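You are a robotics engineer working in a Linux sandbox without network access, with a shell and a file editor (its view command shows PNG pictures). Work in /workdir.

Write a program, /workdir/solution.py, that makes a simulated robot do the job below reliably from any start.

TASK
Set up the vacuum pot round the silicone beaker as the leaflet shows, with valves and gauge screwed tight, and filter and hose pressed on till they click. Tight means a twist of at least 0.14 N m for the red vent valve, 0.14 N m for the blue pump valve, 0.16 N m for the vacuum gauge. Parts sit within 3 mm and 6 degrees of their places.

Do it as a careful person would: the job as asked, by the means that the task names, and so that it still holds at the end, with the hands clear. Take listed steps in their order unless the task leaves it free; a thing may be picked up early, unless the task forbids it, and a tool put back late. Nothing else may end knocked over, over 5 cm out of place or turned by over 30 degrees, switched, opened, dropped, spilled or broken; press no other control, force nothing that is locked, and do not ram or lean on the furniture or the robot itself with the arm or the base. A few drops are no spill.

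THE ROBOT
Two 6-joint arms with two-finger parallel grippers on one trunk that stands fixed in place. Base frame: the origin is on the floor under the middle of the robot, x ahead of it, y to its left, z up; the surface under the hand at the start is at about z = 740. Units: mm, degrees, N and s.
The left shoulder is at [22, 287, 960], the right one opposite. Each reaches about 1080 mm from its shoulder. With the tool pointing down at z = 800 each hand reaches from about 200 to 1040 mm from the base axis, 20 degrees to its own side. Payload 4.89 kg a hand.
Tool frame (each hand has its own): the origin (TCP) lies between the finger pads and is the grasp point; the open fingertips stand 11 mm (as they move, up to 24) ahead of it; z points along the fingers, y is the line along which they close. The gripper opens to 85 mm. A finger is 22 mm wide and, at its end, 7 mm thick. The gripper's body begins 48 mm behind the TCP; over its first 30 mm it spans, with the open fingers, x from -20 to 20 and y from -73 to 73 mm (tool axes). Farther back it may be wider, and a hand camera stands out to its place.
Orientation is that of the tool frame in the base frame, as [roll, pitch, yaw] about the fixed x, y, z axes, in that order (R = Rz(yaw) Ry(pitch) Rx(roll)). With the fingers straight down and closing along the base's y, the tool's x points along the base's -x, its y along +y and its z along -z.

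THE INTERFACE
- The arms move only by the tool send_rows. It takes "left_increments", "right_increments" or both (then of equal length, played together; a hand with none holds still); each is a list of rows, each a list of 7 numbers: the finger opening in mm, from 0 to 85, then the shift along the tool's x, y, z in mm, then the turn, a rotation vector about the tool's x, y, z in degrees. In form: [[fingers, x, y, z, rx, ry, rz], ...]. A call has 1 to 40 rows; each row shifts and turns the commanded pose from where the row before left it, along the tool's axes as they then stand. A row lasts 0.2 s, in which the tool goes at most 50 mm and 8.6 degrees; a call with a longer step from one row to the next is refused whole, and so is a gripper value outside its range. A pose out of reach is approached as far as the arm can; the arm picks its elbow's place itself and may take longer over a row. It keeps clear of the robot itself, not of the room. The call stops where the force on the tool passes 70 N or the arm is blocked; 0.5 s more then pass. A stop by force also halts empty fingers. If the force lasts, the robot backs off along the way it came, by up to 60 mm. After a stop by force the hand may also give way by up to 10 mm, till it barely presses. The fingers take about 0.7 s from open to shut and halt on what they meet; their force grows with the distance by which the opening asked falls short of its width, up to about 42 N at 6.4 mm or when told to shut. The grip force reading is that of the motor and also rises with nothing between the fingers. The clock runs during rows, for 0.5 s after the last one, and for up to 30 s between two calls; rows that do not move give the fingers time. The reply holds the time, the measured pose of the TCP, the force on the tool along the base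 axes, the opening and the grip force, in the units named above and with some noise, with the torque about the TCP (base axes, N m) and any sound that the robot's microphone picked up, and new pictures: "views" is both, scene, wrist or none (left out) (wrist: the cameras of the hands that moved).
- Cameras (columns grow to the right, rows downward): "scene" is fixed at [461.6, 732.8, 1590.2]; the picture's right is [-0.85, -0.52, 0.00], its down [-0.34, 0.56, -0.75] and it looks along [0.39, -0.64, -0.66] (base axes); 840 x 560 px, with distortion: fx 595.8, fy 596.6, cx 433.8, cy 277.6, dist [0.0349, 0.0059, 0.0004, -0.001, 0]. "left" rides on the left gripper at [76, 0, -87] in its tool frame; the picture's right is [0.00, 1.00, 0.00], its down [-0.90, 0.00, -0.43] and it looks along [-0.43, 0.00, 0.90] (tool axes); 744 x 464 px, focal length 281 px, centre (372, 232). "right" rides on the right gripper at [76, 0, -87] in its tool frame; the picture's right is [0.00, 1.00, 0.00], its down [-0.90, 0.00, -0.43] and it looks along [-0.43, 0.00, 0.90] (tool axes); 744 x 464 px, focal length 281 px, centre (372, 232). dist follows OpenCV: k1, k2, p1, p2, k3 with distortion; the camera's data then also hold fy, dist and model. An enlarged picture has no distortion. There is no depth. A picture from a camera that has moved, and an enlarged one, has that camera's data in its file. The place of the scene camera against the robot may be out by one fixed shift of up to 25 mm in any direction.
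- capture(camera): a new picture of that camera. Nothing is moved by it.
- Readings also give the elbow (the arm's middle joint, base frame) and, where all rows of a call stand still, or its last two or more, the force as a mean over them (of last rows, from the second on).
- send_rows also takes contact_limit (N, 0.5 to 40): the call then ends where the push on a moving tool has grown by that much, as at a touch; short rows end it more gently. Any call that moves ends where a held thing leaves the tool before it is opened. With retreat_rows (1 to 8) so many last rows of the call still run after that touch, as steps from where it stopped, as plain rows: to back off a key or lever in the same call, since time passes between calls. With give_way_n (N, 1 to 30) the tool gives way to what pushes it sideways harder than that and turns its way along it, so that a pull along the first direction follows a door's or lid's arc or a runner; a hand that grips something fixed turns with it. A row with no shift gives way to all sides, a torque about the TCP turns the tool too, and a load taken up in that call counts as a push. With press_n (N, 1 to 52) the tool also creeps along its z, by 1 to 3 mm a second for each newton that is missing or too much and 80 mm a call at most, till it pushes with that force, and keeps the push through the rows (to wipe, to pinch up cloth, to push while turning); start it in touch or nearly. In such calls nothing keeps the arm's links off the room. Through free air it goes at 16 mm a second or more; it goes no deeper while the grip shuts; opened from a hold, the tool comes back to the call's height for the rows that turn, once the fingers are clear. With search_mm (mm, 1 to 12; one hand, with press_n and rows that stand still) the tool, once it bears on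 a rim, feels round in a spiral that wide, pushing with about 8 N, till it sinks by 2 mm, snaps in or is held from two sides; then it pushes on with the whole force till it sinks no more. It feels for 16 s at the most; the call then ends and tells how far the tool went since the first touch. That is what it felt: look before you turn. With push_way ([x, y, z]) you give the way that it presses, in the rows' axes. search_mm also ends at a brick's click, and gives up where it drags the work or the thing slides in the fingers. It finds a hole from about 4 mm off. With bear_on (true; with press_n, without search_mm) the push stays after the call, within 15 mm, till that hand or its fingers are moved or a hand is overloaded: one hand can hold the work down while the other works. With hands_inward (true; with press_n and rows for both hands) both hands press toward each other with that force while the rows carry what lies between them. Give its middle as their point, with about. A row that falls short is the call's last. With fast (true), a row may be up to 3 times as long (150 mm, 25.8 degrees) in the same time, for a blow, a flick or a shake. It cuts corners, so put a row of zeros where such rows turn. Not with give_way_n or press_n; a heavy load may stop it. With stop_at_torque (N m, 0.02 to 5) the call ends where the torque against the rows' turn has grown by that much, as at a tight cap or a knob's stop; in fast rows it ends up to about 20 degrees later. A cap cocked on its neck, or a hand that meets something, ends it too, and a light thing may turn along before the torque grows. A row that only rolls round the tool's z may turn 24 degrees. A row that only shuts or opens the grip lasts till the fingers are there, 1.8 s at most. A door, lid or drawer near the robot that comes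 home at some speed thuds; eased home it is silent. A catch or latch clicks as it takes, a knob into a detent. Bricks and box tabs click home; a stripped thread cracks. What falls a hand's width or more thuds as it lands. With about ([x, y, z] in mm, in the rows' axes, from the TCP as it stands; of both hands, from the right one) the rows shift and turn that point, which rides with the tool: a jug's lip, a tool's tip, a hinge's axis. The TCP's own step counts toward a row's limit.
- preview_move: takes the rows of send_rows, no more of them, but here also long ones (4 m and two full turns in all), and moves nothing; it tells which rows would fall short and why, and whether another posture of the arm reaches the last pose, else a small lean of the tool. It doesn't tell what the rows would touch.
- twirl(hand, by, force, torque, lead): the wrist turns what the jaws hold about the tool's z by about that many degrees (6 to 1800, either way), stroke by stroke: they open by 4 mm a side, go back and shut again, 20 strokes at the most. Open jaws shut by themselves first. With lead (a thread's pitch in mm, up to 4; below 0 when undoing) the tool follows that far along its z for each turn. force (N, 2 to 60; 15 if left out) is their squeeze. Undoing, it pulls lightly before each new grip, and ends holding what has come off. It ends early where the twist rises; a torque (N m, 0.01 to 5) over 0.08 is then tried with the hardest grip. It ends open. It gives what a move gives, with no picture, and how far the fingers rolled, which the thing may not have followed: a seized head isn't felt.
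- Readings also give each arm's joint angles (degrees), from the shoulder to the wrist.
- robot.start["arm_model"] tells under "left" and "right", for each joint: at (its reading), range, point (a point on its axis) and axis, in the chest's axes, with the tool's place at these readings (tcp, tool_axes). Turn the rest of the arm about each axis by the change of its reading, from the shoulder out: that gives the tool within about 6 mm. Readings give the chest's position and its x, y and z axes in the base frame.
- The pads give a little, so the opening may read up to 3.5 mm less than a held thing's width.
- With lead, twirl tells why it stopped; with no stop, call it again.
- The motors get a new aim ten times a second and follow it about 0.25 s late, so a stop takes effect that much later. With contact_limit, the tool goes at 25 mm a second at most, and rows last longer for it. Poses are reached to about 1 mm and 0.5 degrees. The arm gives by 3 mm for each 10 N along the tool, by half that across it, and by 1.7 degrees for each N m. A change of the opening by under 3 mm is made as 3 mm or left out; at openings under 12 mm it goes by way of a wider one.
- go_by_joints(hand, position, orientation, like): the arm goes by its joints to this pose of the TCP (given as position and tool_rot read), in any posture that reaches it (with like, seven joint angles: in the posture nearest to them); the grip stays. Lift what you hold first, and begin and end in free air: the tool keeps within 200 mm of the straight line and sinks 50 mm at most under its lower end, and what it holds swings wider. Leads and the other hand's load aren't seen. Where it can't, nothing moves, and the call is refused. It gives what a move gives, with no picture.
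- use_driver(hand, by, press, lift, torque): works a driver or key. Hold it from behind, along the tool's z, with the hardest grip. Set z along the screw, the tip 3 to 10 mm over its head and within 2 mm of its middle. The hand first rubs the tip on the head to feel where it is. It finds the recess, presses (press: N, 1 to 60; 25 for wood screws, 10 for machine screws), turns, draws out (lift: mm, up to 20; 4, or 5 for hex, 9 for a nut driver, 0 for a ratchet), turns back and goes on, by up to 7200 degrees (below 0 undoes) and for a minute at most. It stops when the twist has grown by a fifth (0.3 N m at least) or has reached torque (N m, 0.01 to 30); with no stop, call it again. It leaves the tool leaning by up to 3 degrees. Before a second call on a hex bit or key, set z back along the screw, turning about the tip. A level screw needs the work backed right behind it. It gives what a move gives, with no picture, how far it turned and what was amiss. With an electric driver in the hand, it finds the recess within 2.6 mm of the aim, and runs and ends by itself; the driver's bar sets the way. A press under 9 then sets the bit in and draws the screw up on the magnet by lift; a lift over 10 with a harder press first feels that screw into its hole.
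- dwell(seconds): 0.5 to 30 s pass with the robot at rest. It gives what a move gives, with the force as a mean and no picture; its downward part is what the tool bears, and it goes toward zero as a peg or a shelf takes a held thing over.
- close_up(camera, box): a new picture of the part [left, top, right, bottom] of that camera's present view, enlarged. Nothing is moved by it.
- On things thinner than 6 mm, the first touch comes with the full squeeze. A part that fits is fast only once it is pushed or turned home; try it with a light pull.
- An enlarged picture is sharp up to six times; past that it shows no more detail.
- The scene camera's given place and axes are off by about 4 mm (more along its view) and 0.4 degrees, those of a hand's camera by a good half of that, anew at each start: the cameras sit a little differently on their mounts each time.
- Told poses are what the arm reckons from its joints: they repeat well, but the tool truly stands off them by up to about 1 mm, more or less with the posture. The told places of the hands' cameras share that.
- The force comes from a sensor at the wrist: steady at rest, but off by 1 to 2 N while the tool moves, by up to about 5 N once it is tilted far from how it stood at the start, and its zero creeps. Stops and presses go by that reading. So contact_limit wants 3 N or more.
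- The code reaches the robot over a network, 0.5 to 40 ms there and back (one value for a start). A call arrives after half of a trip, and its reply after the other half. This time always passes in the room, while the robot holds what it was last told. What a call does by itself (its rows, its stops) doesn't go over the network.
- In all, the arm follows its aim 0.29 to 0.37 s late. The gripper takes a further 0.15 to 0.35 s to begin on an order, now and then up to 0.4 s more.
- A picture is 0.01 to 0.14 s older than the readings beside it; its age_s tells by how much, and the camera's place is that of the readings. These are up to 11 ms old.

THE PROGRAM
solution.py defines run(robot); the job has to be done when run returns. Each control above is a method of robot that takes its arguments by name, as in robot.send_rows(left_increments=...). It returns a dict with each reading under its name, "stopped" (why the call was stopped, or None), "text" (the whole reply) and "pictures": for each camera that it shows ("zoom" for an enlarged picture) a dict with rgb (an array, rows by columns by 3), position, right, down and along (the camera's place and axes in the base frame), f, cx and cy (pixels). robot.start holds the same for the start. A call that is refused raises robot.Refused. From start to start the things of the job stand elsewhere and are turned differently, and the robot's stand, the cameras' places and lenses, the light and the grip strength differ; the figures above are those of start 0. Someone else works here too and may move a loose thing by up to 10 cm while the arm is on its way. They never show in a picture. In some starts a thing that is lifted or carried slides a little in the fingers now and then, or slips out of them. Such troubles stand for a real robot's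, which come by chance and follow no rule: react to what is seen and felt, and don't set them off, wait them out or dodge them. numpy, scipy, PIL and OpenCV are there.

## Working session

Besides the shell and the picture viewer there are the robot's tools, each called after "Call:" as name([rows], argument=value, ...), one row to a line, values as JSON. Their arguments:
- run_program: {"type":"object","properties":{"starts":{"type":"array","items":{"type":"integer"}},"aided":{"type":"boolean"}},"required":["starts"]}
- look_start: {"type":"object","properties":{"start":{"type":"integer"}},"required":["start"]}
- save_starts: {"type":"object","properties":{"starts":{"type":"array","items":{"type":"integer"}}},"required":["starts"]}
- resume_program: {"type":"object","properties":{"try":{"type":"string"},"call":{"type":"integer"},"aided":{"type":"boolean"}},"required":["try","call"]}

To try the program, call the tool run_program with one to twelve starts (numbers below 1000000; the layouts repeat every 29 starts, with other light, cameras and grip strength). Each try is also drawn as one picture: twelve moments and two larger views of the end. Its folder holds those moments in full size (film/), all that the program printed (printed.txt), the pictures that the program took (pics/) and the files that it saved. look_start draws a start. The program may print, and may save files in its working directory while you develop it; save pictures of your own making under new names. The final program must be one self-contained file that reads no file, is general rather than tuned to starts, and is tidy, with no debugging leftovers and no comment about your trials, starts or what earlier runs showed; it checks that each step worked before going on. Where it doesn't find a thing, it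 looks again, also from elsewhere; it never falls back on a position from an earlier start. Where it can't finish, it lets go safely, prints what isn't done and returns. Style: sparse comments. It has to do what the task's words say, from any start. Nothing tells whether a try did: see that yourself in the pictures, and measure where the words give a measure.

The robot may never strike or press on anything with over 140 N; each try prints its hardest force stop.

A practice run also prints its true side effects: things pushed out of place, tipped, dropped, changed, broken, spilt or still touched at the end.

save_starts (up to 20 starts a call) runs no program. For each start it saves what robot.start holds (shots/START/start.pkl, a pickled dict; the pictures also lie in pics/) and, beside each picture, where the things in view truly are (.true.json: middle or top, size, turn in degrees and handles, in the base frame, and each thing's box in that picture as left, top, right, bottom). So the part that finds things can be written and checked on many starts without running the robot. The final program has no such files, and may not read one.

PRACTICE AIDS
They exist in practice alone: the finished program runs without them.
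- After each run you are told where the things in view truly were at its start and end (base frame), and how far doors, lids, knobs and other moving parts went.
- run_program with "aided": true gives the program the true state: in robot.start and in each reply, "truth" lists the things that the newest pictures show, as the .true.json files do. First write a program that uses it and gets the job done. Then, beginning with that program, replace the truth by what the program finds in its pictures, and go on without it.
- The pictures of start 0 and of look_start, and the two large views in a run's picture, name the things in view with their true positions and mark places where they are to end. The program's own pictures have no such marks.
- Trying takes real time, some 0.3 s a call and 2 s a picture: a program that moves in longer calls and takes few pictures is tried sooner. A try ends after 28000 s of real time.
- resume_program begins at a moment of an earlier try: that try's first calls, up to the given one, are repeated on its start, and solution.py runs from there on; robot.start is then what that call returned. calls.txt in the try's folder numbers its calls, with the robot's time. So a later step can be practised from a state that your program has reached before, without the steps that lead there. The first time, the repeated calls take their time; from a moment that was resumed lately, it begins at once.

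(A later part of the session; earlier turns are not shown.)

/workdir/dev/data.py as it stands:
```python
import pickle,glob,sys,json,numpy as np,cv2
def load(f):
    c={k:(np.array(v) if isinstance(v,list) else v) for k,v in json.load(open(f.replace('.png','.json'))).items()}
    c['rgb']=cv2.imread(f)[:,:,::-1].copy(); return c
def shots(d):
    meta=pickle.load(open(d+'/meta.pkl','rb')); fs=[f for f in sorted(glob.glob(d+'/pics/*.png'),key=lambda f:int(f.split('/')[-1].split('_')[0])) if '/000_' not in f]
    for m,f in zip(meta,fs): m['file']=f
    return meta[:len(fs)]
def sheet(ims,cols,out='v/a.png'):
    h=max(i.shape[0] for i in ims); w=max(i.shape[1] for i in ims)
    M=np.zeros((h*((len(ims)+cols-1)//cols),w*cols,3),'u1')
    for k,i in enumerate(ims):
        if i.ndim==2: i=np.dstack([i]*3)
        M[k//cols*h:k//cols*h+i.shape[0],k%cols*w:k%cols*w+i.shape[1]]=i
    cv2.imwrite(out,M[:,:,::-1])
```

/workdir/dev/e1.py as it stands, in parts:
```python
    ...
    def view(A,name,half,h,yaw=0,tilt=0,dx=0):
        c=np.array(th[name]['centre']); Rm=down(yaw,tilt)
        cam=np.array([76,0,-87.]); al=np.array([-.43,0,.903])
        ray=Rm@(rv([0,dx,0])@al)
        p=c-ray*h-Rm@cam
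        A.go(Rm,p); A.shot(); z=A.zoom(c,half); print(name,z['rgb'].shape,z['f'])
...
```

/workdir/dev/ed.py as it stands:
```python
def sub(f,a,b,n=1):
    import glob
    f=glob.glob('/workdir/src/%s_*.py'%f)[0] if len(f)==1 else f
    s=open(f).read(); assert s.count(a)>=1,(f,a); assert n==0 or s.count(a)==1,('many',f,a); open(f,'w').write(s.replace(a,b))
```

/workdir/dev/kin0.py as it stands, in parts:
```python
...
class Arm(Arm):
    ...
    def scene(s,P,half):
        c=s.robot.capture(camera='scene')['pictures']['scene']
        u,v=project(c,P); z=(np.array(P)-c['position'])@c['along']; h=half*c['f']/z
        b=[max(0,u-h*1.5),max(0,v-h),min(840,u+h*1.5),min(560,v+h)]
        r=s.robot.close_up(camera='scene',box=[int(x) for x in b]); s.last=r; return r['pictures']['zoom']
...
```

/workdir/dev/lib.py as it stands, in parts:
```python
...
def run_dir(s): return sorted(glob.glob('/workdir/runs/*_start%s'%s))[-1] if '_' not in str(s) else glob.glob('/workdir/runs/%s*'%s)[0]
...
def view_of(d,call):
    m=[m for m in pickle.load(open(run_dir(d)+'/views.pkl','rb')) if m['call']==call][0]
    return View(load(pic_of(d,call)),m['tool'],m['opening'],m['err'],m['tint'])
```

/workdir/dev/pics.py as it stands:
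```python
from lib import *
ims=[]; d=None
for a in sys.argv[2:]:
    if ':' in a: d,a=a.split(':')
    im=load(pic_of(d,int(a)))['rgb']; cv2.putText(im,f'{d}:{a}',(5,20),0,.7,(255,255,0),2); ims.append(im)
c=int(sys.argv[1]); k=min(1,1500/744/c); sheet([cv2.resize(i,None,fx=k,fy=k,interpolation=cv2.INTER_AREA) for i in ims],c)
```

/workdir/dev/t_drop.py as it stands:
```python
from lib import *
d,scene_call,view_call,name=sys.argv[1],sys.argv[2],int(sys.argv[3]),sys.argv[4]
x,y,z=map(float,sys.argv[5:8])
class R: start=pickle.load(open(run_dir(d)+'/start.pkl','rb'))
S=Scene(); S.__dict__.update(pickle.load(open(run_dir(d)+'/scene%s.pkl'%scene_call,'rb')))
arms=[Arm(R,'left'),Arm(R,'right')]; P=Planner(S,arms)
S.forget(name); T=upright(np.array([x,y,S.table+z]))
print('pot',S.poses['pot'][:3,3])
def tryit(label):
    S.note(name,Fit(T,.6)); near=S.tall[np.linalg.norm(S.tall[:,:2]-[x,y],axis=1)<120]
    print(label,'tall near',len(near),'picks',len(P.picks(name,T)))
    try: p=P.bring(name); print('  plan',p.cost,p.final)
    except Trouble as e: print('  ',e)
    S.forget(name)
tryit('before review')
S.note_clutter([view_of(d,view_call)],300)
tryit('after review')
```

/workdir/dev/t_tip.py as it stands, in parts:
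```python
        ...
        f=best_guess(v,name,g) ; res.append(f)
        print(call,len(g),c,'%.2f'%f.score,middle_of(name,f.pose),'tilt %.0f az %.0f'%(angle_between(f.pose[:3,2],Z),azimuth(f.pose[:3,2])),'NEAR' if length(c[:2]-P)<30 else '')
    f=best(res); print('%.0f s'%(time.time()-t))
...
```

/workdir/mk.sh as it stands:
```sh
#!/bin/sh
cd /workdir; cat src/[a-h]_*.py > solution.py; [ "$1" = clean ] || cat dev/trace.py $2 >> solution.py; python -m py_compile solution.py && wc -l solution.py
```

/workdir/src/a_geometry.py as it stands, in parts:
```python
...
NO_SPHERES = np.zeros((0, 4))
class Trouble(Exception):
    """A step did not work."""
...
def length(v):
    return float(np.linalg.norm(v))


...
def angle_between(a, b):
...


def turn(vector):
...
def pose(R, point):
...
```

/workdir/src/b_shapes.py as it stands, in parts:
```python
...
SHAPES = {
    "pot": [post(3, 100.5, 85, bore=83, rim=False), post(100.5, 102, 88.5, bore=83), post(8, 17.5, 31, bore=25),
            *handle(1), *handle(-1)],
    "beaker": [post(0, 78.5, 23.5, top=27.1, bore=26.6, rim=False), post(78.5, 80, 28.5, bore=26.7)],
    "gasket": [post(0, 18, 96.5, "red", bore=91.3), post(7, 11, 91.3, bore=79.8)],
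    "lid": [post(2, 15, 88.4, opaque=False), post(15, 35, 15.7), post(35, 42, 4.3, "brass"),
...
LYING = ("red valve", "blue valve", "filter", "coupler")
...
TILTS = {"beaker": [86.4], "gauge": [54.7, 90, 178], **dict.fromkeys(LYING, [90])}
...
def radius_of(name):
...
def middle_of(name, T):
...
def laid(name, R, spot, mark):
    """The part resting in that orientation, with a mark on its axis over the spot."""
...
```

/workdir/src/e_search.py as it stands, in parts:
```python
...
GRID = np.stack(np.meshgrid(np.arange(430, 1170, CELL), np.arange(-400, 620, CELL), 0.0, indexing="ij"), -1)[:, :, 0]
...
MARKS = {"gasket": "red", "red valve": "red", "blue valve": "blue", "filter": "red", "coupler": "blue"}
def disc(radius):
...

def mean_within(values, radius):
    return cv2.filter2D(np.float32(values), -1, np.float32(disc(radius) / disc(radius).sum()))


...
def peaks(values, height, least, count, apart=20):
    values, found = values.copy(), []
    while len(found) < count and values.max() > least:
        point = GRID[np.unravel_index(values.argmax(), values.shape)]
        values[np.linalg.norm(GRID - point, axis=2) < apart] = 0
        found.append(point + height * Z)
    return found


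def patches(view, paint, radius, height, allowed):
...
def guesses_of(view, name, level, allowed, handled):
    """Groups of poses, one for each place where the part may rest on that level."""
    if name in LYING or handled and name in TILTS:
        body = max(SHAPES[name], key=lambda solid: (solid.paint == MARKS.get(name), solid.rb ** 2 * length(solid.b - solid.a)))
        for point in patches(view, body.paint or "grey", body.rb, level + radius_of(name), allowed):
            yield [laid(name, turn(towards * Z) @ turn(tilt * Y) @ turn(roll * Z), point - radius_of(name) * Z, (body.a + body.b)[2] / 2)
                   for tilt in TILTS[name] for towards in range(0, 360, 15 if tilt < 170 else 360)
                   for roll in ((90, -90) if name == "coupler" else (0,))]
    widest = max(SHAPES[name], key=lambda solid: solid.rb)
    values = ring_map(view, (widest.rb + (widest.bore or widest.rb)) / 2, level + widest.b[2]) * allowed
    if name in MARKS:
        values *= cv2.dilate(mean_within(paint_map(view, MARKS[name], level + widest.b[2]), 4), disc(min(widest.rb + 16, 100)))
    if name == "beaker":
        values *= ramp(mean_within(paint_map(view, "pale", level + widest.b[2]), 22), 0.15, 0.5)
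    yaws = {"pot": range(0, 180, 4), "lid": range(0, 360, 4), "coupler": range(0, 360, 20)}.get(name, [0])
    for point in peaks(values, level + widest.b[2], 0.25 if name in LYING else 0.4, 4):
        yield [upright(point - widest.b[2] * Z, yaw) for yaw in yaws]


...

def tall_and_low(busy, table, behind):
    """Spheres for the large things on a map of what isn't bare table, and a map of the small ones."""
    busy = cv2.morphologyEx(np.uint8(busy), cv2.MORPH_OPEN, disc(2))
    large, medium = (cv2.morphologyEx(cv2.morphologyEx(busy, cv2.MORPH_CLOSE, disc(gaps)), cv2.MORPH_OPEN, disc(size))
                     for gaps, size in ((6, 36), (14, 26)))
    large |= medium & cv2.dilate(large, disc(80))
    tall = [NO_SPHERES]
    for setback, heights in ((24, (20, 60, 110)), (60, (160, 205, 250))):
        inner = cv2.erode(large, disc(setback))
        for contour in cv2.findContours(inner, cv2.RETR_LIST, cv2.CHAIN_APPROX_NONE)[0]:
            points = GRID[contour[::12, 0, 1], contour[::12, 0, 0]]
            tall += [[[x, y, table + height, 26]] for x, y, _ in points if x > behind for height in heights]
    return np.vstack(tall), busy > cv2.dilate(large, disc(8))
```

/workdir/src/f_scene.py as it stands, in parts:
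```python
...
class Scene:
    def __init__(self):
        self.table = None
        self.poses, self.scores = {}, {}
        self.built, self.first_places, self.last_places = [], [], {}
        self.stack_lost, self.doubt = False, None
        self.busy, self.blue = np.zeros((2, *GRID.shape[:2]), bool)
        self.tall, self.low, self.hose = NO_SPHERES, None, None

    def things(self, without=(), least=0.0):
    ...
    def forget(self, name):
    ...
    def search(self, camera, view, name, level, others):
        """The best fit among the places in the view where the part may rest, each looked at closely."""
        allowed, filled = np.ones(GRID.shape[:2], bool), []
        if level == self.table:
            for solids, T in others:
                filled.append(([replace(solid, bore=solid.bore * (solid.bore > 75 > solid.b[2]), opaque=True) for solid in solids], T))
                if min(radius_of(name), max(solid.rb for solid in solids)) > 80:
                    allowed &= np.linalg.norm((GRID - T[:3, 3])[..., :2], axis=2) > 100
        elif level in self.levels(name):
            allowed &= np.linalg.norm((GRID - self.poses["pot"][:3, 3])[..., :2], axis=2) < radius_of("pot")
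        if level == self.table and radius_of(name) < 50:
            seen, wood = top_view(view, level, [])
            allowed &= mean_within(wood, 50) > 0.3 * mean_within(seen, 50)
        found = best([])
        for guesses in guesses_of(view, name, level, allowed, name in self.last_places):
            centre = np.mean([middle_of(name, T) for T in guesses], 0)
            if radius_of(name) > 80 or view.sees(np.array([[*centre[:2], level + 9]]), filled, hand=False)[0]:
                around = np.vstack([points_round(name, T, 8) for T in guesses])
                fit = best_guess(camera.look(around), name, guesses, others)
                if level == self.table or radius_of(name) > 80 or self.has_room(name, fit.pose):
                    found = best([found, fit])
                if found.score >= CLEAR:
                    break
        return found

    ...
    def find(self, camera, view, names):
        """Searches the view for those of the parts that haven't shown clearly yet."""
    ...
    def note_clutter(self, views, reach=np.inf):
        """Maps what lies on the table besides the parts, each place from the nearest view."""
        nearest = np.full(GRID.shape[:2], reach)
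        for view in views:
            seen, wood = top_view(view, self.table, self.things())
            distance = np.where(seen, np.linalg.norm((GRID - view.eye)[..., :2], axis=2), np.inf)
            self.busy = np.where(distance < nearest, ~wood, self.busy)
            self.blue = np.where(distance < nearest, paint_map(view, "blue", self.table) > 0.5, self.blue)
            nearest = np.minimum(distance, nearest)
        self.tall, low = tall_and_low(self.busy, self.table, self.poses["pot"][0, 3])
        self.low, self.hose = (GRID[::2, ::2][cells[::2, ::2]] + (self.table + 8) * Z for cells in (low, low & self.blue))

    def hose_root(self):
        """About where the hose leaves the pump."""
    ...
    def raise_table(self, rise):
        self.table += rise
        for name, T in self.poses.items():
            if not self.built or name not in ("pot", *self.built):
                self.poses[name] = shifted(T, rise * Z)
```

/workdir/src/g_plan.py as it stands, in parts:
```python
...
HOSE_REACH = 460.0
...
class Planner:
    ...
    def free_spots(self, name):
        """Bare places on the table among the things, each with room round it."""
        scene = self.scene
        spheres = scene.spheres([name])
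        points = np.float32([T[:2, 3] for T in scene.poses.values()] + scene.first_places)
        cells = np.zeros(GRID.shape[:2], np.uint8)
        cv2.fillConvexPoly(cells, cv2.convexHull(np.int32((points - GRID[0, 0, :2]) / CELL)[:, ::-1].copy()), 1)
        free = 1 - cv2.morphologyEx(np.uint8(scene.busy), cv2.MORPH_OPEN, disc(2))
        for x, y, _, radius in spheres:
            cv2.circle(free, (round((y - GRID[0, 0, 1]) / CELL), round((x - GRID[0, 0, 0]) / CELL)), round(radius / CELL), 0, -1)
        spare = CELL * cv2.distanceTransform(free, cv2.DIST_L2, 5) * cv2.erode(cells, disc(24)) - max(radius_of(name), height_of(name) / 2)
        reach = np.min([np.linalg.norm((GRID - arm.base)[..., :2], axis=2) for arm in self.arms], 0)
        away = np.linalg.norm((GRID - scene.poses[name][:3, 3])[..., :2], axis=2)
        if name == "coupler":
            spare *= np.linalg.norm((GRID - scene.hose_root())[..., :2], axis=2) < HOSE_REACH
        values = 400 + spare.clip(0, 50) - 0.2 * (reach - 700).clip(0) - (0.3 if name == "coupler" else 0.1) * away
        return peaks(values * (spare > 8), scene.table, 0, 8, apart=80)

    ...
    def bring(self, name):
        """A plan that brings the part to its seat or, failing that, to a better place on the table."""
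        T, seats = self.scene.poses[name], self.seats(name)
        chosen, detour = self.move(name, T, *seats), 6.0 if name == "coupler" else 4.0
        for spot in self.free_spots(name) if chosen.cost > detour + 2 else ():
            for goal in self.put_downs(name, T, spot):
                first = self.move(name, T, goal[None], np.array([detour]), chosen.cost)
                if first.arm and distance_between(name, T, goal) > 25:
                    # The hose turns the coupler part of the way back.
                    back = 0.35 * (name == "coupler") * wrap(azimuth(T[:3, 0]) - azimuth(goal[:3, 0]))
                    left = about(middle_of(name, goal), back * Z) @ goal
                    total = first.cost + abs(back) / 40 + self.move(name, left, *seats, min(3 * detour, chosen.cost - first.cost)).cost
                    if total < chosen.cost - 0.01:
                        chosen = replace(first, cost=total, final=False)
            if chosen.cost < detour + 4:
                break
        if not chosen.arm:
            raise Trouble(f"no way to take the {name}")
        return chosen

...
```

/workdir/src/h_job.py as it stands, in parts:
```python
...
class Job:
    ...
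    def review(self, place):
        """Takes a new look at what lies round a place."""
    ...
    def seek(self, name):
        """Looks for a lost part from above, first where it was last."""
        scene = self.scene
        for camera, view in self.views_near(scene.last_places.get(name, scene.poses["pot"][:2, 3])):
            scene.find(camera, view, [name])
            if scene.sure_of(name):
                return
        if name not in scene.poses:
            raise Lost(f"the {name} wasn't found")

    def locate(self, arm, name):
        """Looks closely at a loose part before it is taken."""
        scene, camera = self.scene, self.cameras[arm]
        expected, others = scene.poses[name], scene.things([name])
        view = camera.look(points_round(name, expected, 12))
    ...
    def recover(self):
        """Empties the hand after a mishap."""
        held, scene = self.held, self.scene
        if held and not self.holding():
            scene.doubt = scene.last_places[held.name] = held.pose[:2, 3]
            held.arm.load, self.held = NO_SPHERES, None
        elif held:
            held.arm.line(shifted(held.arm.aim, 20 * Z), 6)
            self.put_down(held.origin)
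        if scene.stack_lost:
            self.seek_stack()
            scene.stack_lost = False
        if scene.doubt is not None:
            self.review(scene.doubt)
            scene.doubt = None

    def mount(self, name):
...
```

```bash
cd /workdir && python dev/t_drop.py 039_start106 54 74 beaker 662 -56 0;  python dev/t_drop.py 039_start107 51 70 beaker 799 17 3 2>&1 | tail -6; rm -f v/a.png; python dev/pics.py 3 039_start106:74 039_start106:77 039_start106:85 039_start107:70 039_start107:146 039_start104:117
```

```text
pot [704.7   83.4  875.96]
before review tall near 0 picks 56
  plan 0.7286841603293975 True
after review tall near 0 picks 56
  plan 0.7286841603293975 True
pot [784.33  33.29 877.03]
before review tall near 0 picks 23
  plan 1.2663876683490343 True
after review tall near 0 picks 23
  plan 1.2663876683490343 True
```

View /workdir/v/a.png

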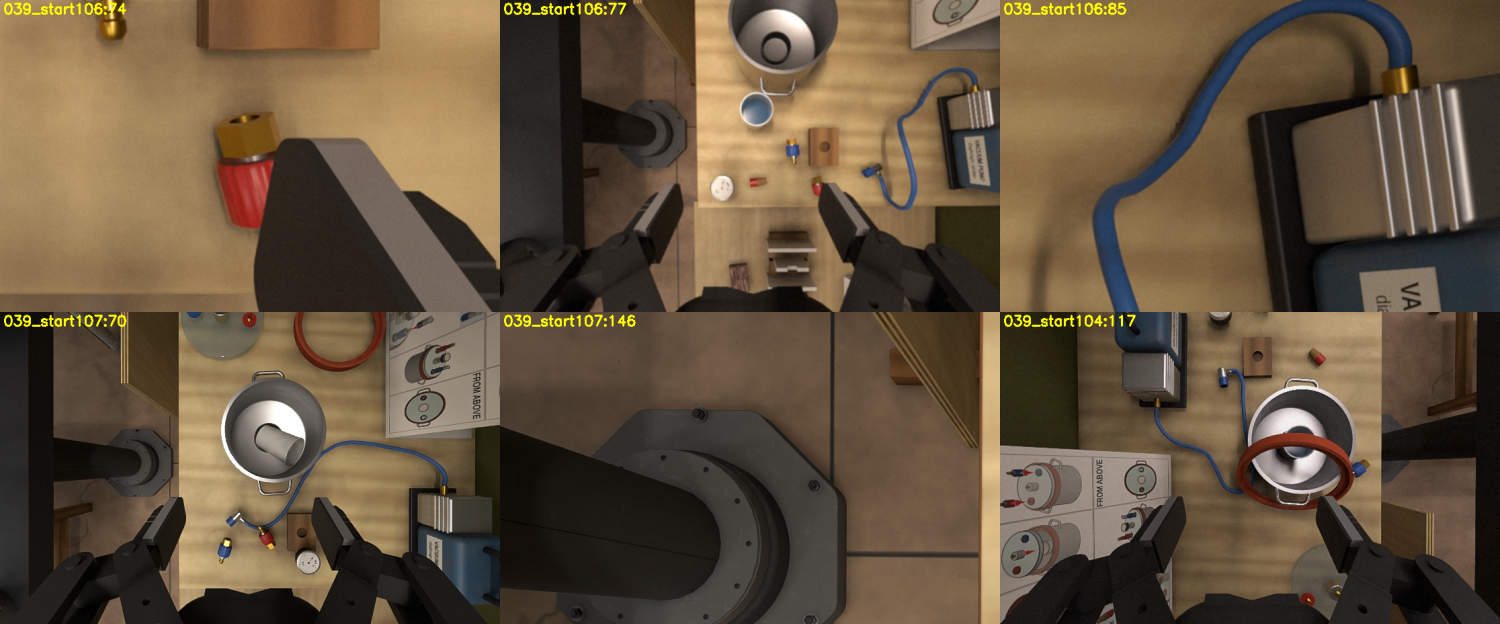

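```bash
cd /workdir && cat > dev/t_seek.py <<'EOF'
from lib import *
d,scene_call,view_call,name=sys.argv[1],sys.argv[2],int(sys.argv[3]),sys.argv[4]
S=Scene(); S.__dict__.update(pickle.load(open(run_dir(d)+'/scene%s.pkl'%scene_call,'rb')))
S.forget(name)
class Cam:
    n=view_call
    def look(s,points=None):
        s.n+=1; return view_of(d,s.n)
_bg=best_guess
def best_guess(view,name,guesses,others=()):
    r=_bg(view,name,guesses,others); print('%.2f'%r.score,middle_of(name,r.pose),'tilt %.0f'%angle_between(r.pose[:3,2],Z)); return r
S.find(Cam(),view_of(d,view_call),[name])
print(S.poses.get(name),S.scores.get(name))
EOF
python dev/t_seek.py 039_start106 54 77 beaker; grep PLAN runs/039_start105/trace.txt | cut -c1-40; python -c "
import pickle
print([m['call'] for m in pickle.load(open('/workdir/runs/039_start105/views.pkl','rb'))][-24:])"
```

```text
[55 52] PLAN beaker  right 0.7 w 55 72 p
[48, 51, 52, 53, 54, 55, 58, 61, 70, 71, 74, 75, 76, 77, 78, 79, 80, 81, 82, 83, 84, 85, 86, 87]Traceback (most recent call last):
  File "/workdir/dev/t_seek.py", line 12, in <module>
    S.find(Cam(),view_of(d,view_call),[name])
    ~~~~~~^^^^^^^^^^^^^^^^^^^^^^^^^^^^^^^^^^^
  File "/workdir/src/f_scene.py", line 85, in find
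    fit = best([fit, self.search(camera, view, name, level, self.things([name], 0.4))])
                     ~~~~~~~~~~~^^^^^^^^^^^^^^^^^^^^^^^^^^^^^^^^^^^^^^^^^^^^^^^^^^^^^
  File "/workdir/src/f_scene.py", line 67, in search
    fit = best_guess(camera.look(around), name, guesses, others)
                     ~~~~~~~~~~~^^^^^^^^
  File "/workdir/dev/t_seek.py", line 8, in look
    s.n+=1; return view_of(d,s.n)
                   ~~~~~~~^^^^^^^
  File "/workdir/dev/lib.py", line 59, in view_of
    m=[m for m in pickle.load(open(run_dir(d)+'/views.pkl','rb')) if m['call']==call][0]
      ~~~~~~~~~~~~~~~~~~~~~~~~~~~~~~~~~~~~~~~~~~~~~~~~~~~~~~~~~~~~~~~~~~~~~~~~~~~~~~~^^^
IndexError: list index out of range
```

```bash
cd /workdir && python dev/t_seek.py 039_start106 54 77 beaker 2>&1 | grep -v "^ \|Trace"; python dev/t_seek.py 039_start105 55 74 beaker 2>&1 | grep -v "^ \|Trace"; rm -f v/a.png; python dev/pics.py 4 039_start106:78 039_start106:79 039_start106:80 039_start106:81 039_start106:82 039_start106:83 039_start106:84 039_start105:74 039_start105:75 039_start105:76 039_start105:86 039_start105:87
```

```text
IndexError: list index out of range
[[  0.05   0.58   0.81 970.51]
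```

View /workdir/v/a.png

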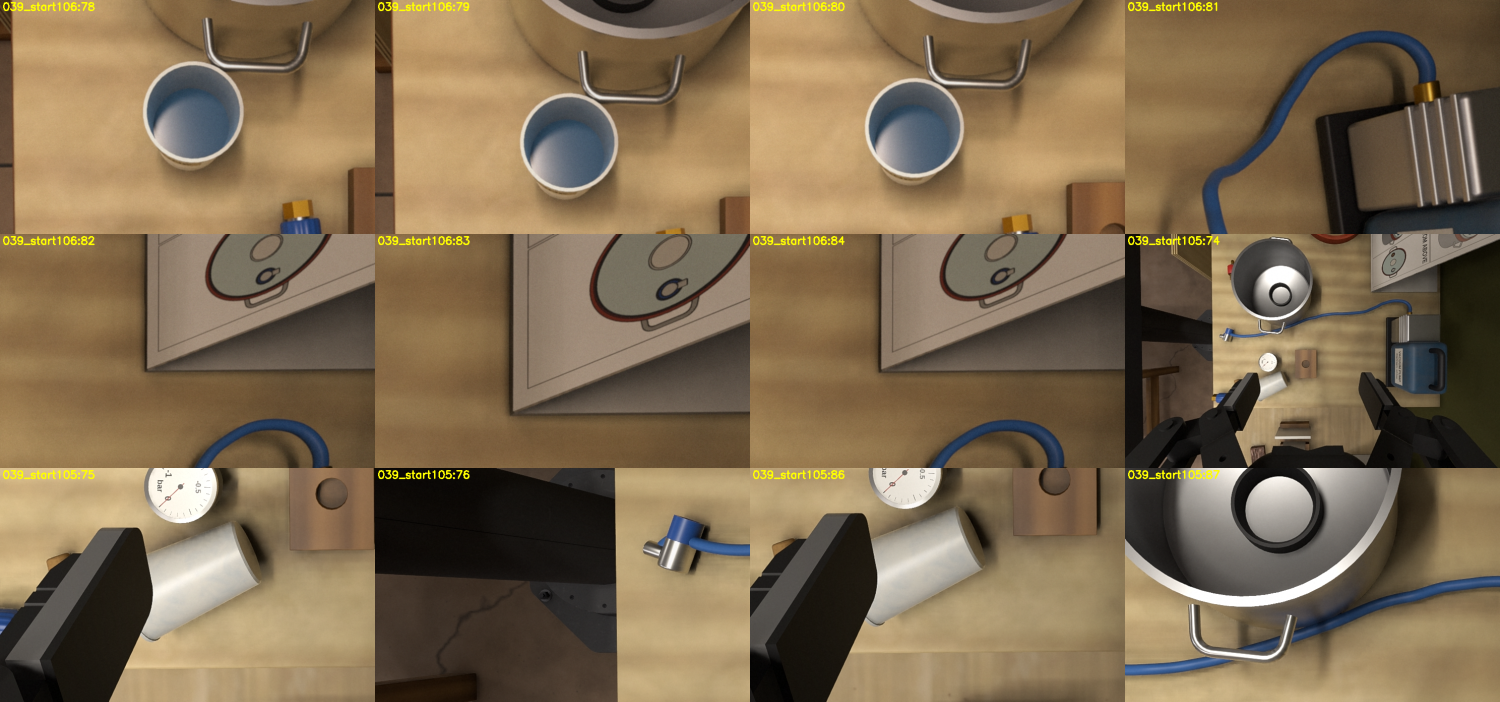

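```bash
cd /workdir && python dev/t_seek.py 039_start106 54 77 beaker 2>/dev/null; python dev/t_seek.py 039_start105 55 74 beaker 2>/dev/null
```

```text
[[  0.05   0.58   0.81 970.51]
 [ -0.04   0.81  -0.58 177.24]
 [ -1.     0.     0.06 901.24]
 [  0.     0.     0.     1.  ]] 0.5234176516532898
```

```bash
cd /workdir && sed -i 's/^_bg=best_guess/import lib; _bg=best_guess/; s/^S.find/lib.best_guess=best_guess\nS.find/' dev/t_seek.py && python dev/t_seek.py 039_start106 54 77 beaker 2>/dev/null; python dev/t_seek.py 039_start105 55 74 beaker 2>/dev/null
```

```text
0.30 [659.3  -57.39 902.3 ] tilt 86
0.33 [667.75 -30.48 902.33] tilt 86
0.00 [1124.53  -32.53  902.32] tilt 86
0.00 [678.53 -52.53 902.32] tilt 86
0.00 [648.53 -34.53 902.32] tilt 86
0.29 [1000.79  100.86  902.44] tilt 86
0.32 [999.13 143.18 902.41] tilt 86
0.00 [1122.53   95.47  902.32] tilt 86
0.35 [ 717.01 -225.17  903.72] tilt 86
0.21 [ 529.44 -114.51  903.72] tilt 86
0.25 [ 732.19 -218.39  903.73] tilt 86
0.52 [1002.95  153.97  903.75] tilt 86
0.37 [521.2  -96.72 903.69] tilt 86
0.00 [ 532.53 -136.53  903.73] tilt 86
0.00 [1004.53   49.47  903.73] tilt 86
0.35 [ 711.79 -206.54  903.72] tilt 86
0.24 [ 710.84 -243.94  903.73] tilt 86
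0.17 [607.88 -87.69 903.68] tilt 86
0.00 [ 732.53 -236.53  903.73] tilt 86
0.00 [1004.53  129.47  903.73] tilt 86
0.27 [770.34 -51.   911.55] tilt 86
[[  0.05   0.58   0.81 970.51]
 [ -0.04   0.81  -0.58 177.24]
 [ -1.     0.     0.06 901.24]
 [  0.     0.     0.     1.  ]] 0.5234176516532898
```

```bash
cd /workdir && python - <<'EOF'
import sys; sys.path.insert(0,'dev')
from ed import sub
sub('e','''    if name in LYING or handled and name in TILTS:
        body = max(SHAPES[name], key=lambda solid: (solid.paint == MARKS.get(name), solid.rb ** 2 * length(solid.b - solid.a)))
        for point in patches(view, body.paint or "grey", body.rb, level + radius_of(name), allowed):
            yield [laid(name, turn(towards * Z) @ turn(tilt * Y) @ turn(roll * Z), point - radius_of(name) * Z, (body.a + body.b)[2] / 2)
                   for tilt in TILTS[name] for towards in range(0, 360, 15 if tilt < 170 else 360)
                   for roll in ((90, -90) if name == "coupler" else (0,))]
    widest =''','''    if name in LYING:
        yield from lying_guesses(view, name, level, allowed)
    yield from standing_guesses(view, name, level, allowed)
    if handled and name in TILTS and name not in LYING:
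        yield from lying_guesses(view, name, level, allowed)


def lying_guesses(view, name, level, allowed):
    body = max(SHAPES[name], key=lambda solid: (solid.paint == MARKS.get(name), solid.rb ** 2 * length(solid.b - solid.a)))
    for point in patches(view, body.paint or "grey", body.rb, level + radius_of(name), allowed):
        yield [laid(name, turn(towards * Z) @ turn(tilt * Y) @ turn(roll * Z), point - radius_of(name) * Z, (body.a + body.b)[2] / 2)
               for tilt in TILTS[name] for towards in range(0, 360, 15 if tilt < 170 else 360)
               for roll in ((90, -90) if name == "coupler" else (0,))]


def standing_guesses(view, name, level, allowed):
    widest =''')
sub('e','''def tall_and_low(busy, table, behind):
    """Spheres for the large things on a map of what isn't bare table, and a map of the small ones."""
    busy = cv2.morphologyEx(np.uint8(busy), cv2.MORPH_OPEN, disc(2))
''','''def large_and_small(busy):
    """Splits a map of what isn't bare table into its large and its small things."""
    busy = cv2.morphologyEx(np.uint8(busy), cv2.MORPH_OPEN, disc(2))
''')
sub('e','''    large |= medium & cv2.dilate(large, disc(80))
    tall = [NO_SPHERES]
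''','''    large |= medium & cv2.dilate(large, disc(80))
    return large, busy > cv2.dilate(large, disc(8))


def walls_round(large, table, behind):
    """Spheres along the outlines of the large things that lie behind a given x."""
    tall = [NO_SPHERES]
''')
sub('e','''    return np.vstack(tall), busy > cv2.dilate(large, disc(8))
''','''    return np.vstack(tall)
''')
sub('f','''        self.busy, self.blue = np.zeros((2, *GRID.shape[:2]), bool)''','''        self.busy, self.blue, self.large = np.zeros((3, *GRID.shape[:2]), bool)''')
sub('f','''            allowed &= mean_within(wood, 50) > 0.3 * mean_within(seen, 50)
''','''            allowed &= (mean_within(wood, 50) > 0.3 * mean_within(seen, 50)) & (self.large == 0)
''')
sub('f','''        self.tall, low = tall_and_low(self.busy, self.table, self.poses["pot"][0, 3])
''','''        for name, T in self.poses.items():
            self.busy &= distances_from(middle_of(name, T)) > radius_of(name)
        self.large, low = large_and_small(self.busy)
        self.tall = walls_round(self.large, self.table, self.poses["pot"][0, 3])
''')
sub('e','''def mean_within(''','''def distances_from(point):
    return np.linalg.norm(GRID[..., :2] - point[:2], axis=2)


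def mean_within(''')
sub('e','values[np.linalg.norm(GRID - point, axis=2) < apart] = 0','values[distances_from(point) < apart] = 0')
sub('f','allowed &= np.linalg.norm((GRID - T[:3, 3])[..., :2], axis=2) > 100','allowed &= distances_from(T[:3, 3]) > 100')
sub('f','allowed &= np.linalg.norm((GRID - self.poses["pot"][:3, 3])[..., :2], axis=2) < radius_of("pot")','allowed &= distances_from(self.poses["pot"][:3, 3]) < radius_of("pot")')
sub('f','np.where(seen, np.linalg.norm((GRID - view.eye)[..., :2], axis=2), np.inf)','np.where(seen, distances_from(view.eye), np.inf)')
sub('g','np.min([np.linalg.norm((GRID - arm.base)[..., :2], axis=2) for arm in self.arms], 0)','np.min([distances_from(arm.base) for arm in self.arms], 0)')
sub('g','away = np.linalg.norm((GRID - scene.poses[name][:3, 3])[..., :2], axis=2)','away = distances_from(scene.poses[name][:3, 3])')
sub('g','spare *= np.linalg.norm((GRID - scene.hose_root())[..., :2], axis=2) < HOSE_REACH','spare *= distances_from(scene.hose_root()) < HOSE_REACH')
sub('g','''        if not chosen.arm:
            raise Trouble(f"no way to take the {name}")''','''        if not chosen.arm:
            self.scene.doubt = T[:2, 3]
            raise Trouble(f"no way to take the {name}")''')
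sub('h','''        if name not in scene.poses:
            self.seek(name)
        plan = self.planner.bring(name)
''','''        if name not in scene.poses:
            self.seek(name)
        if scene.doubt is not None:
            self.review(scene.doubt)
            scene.doubt = None
        plan = self.planner.bring(name)
''')
sub('h','''            scene.stack_lost = False
        if scene.doubt is not None:
            self.review(scene.doubt)
            scene.doubt = None
''','''            scene.stack_lost = False
''')
EOF
grep -n "tall_and_low" -r src dev | head; ./mk.sh
```

```text
1925 solution.py
```

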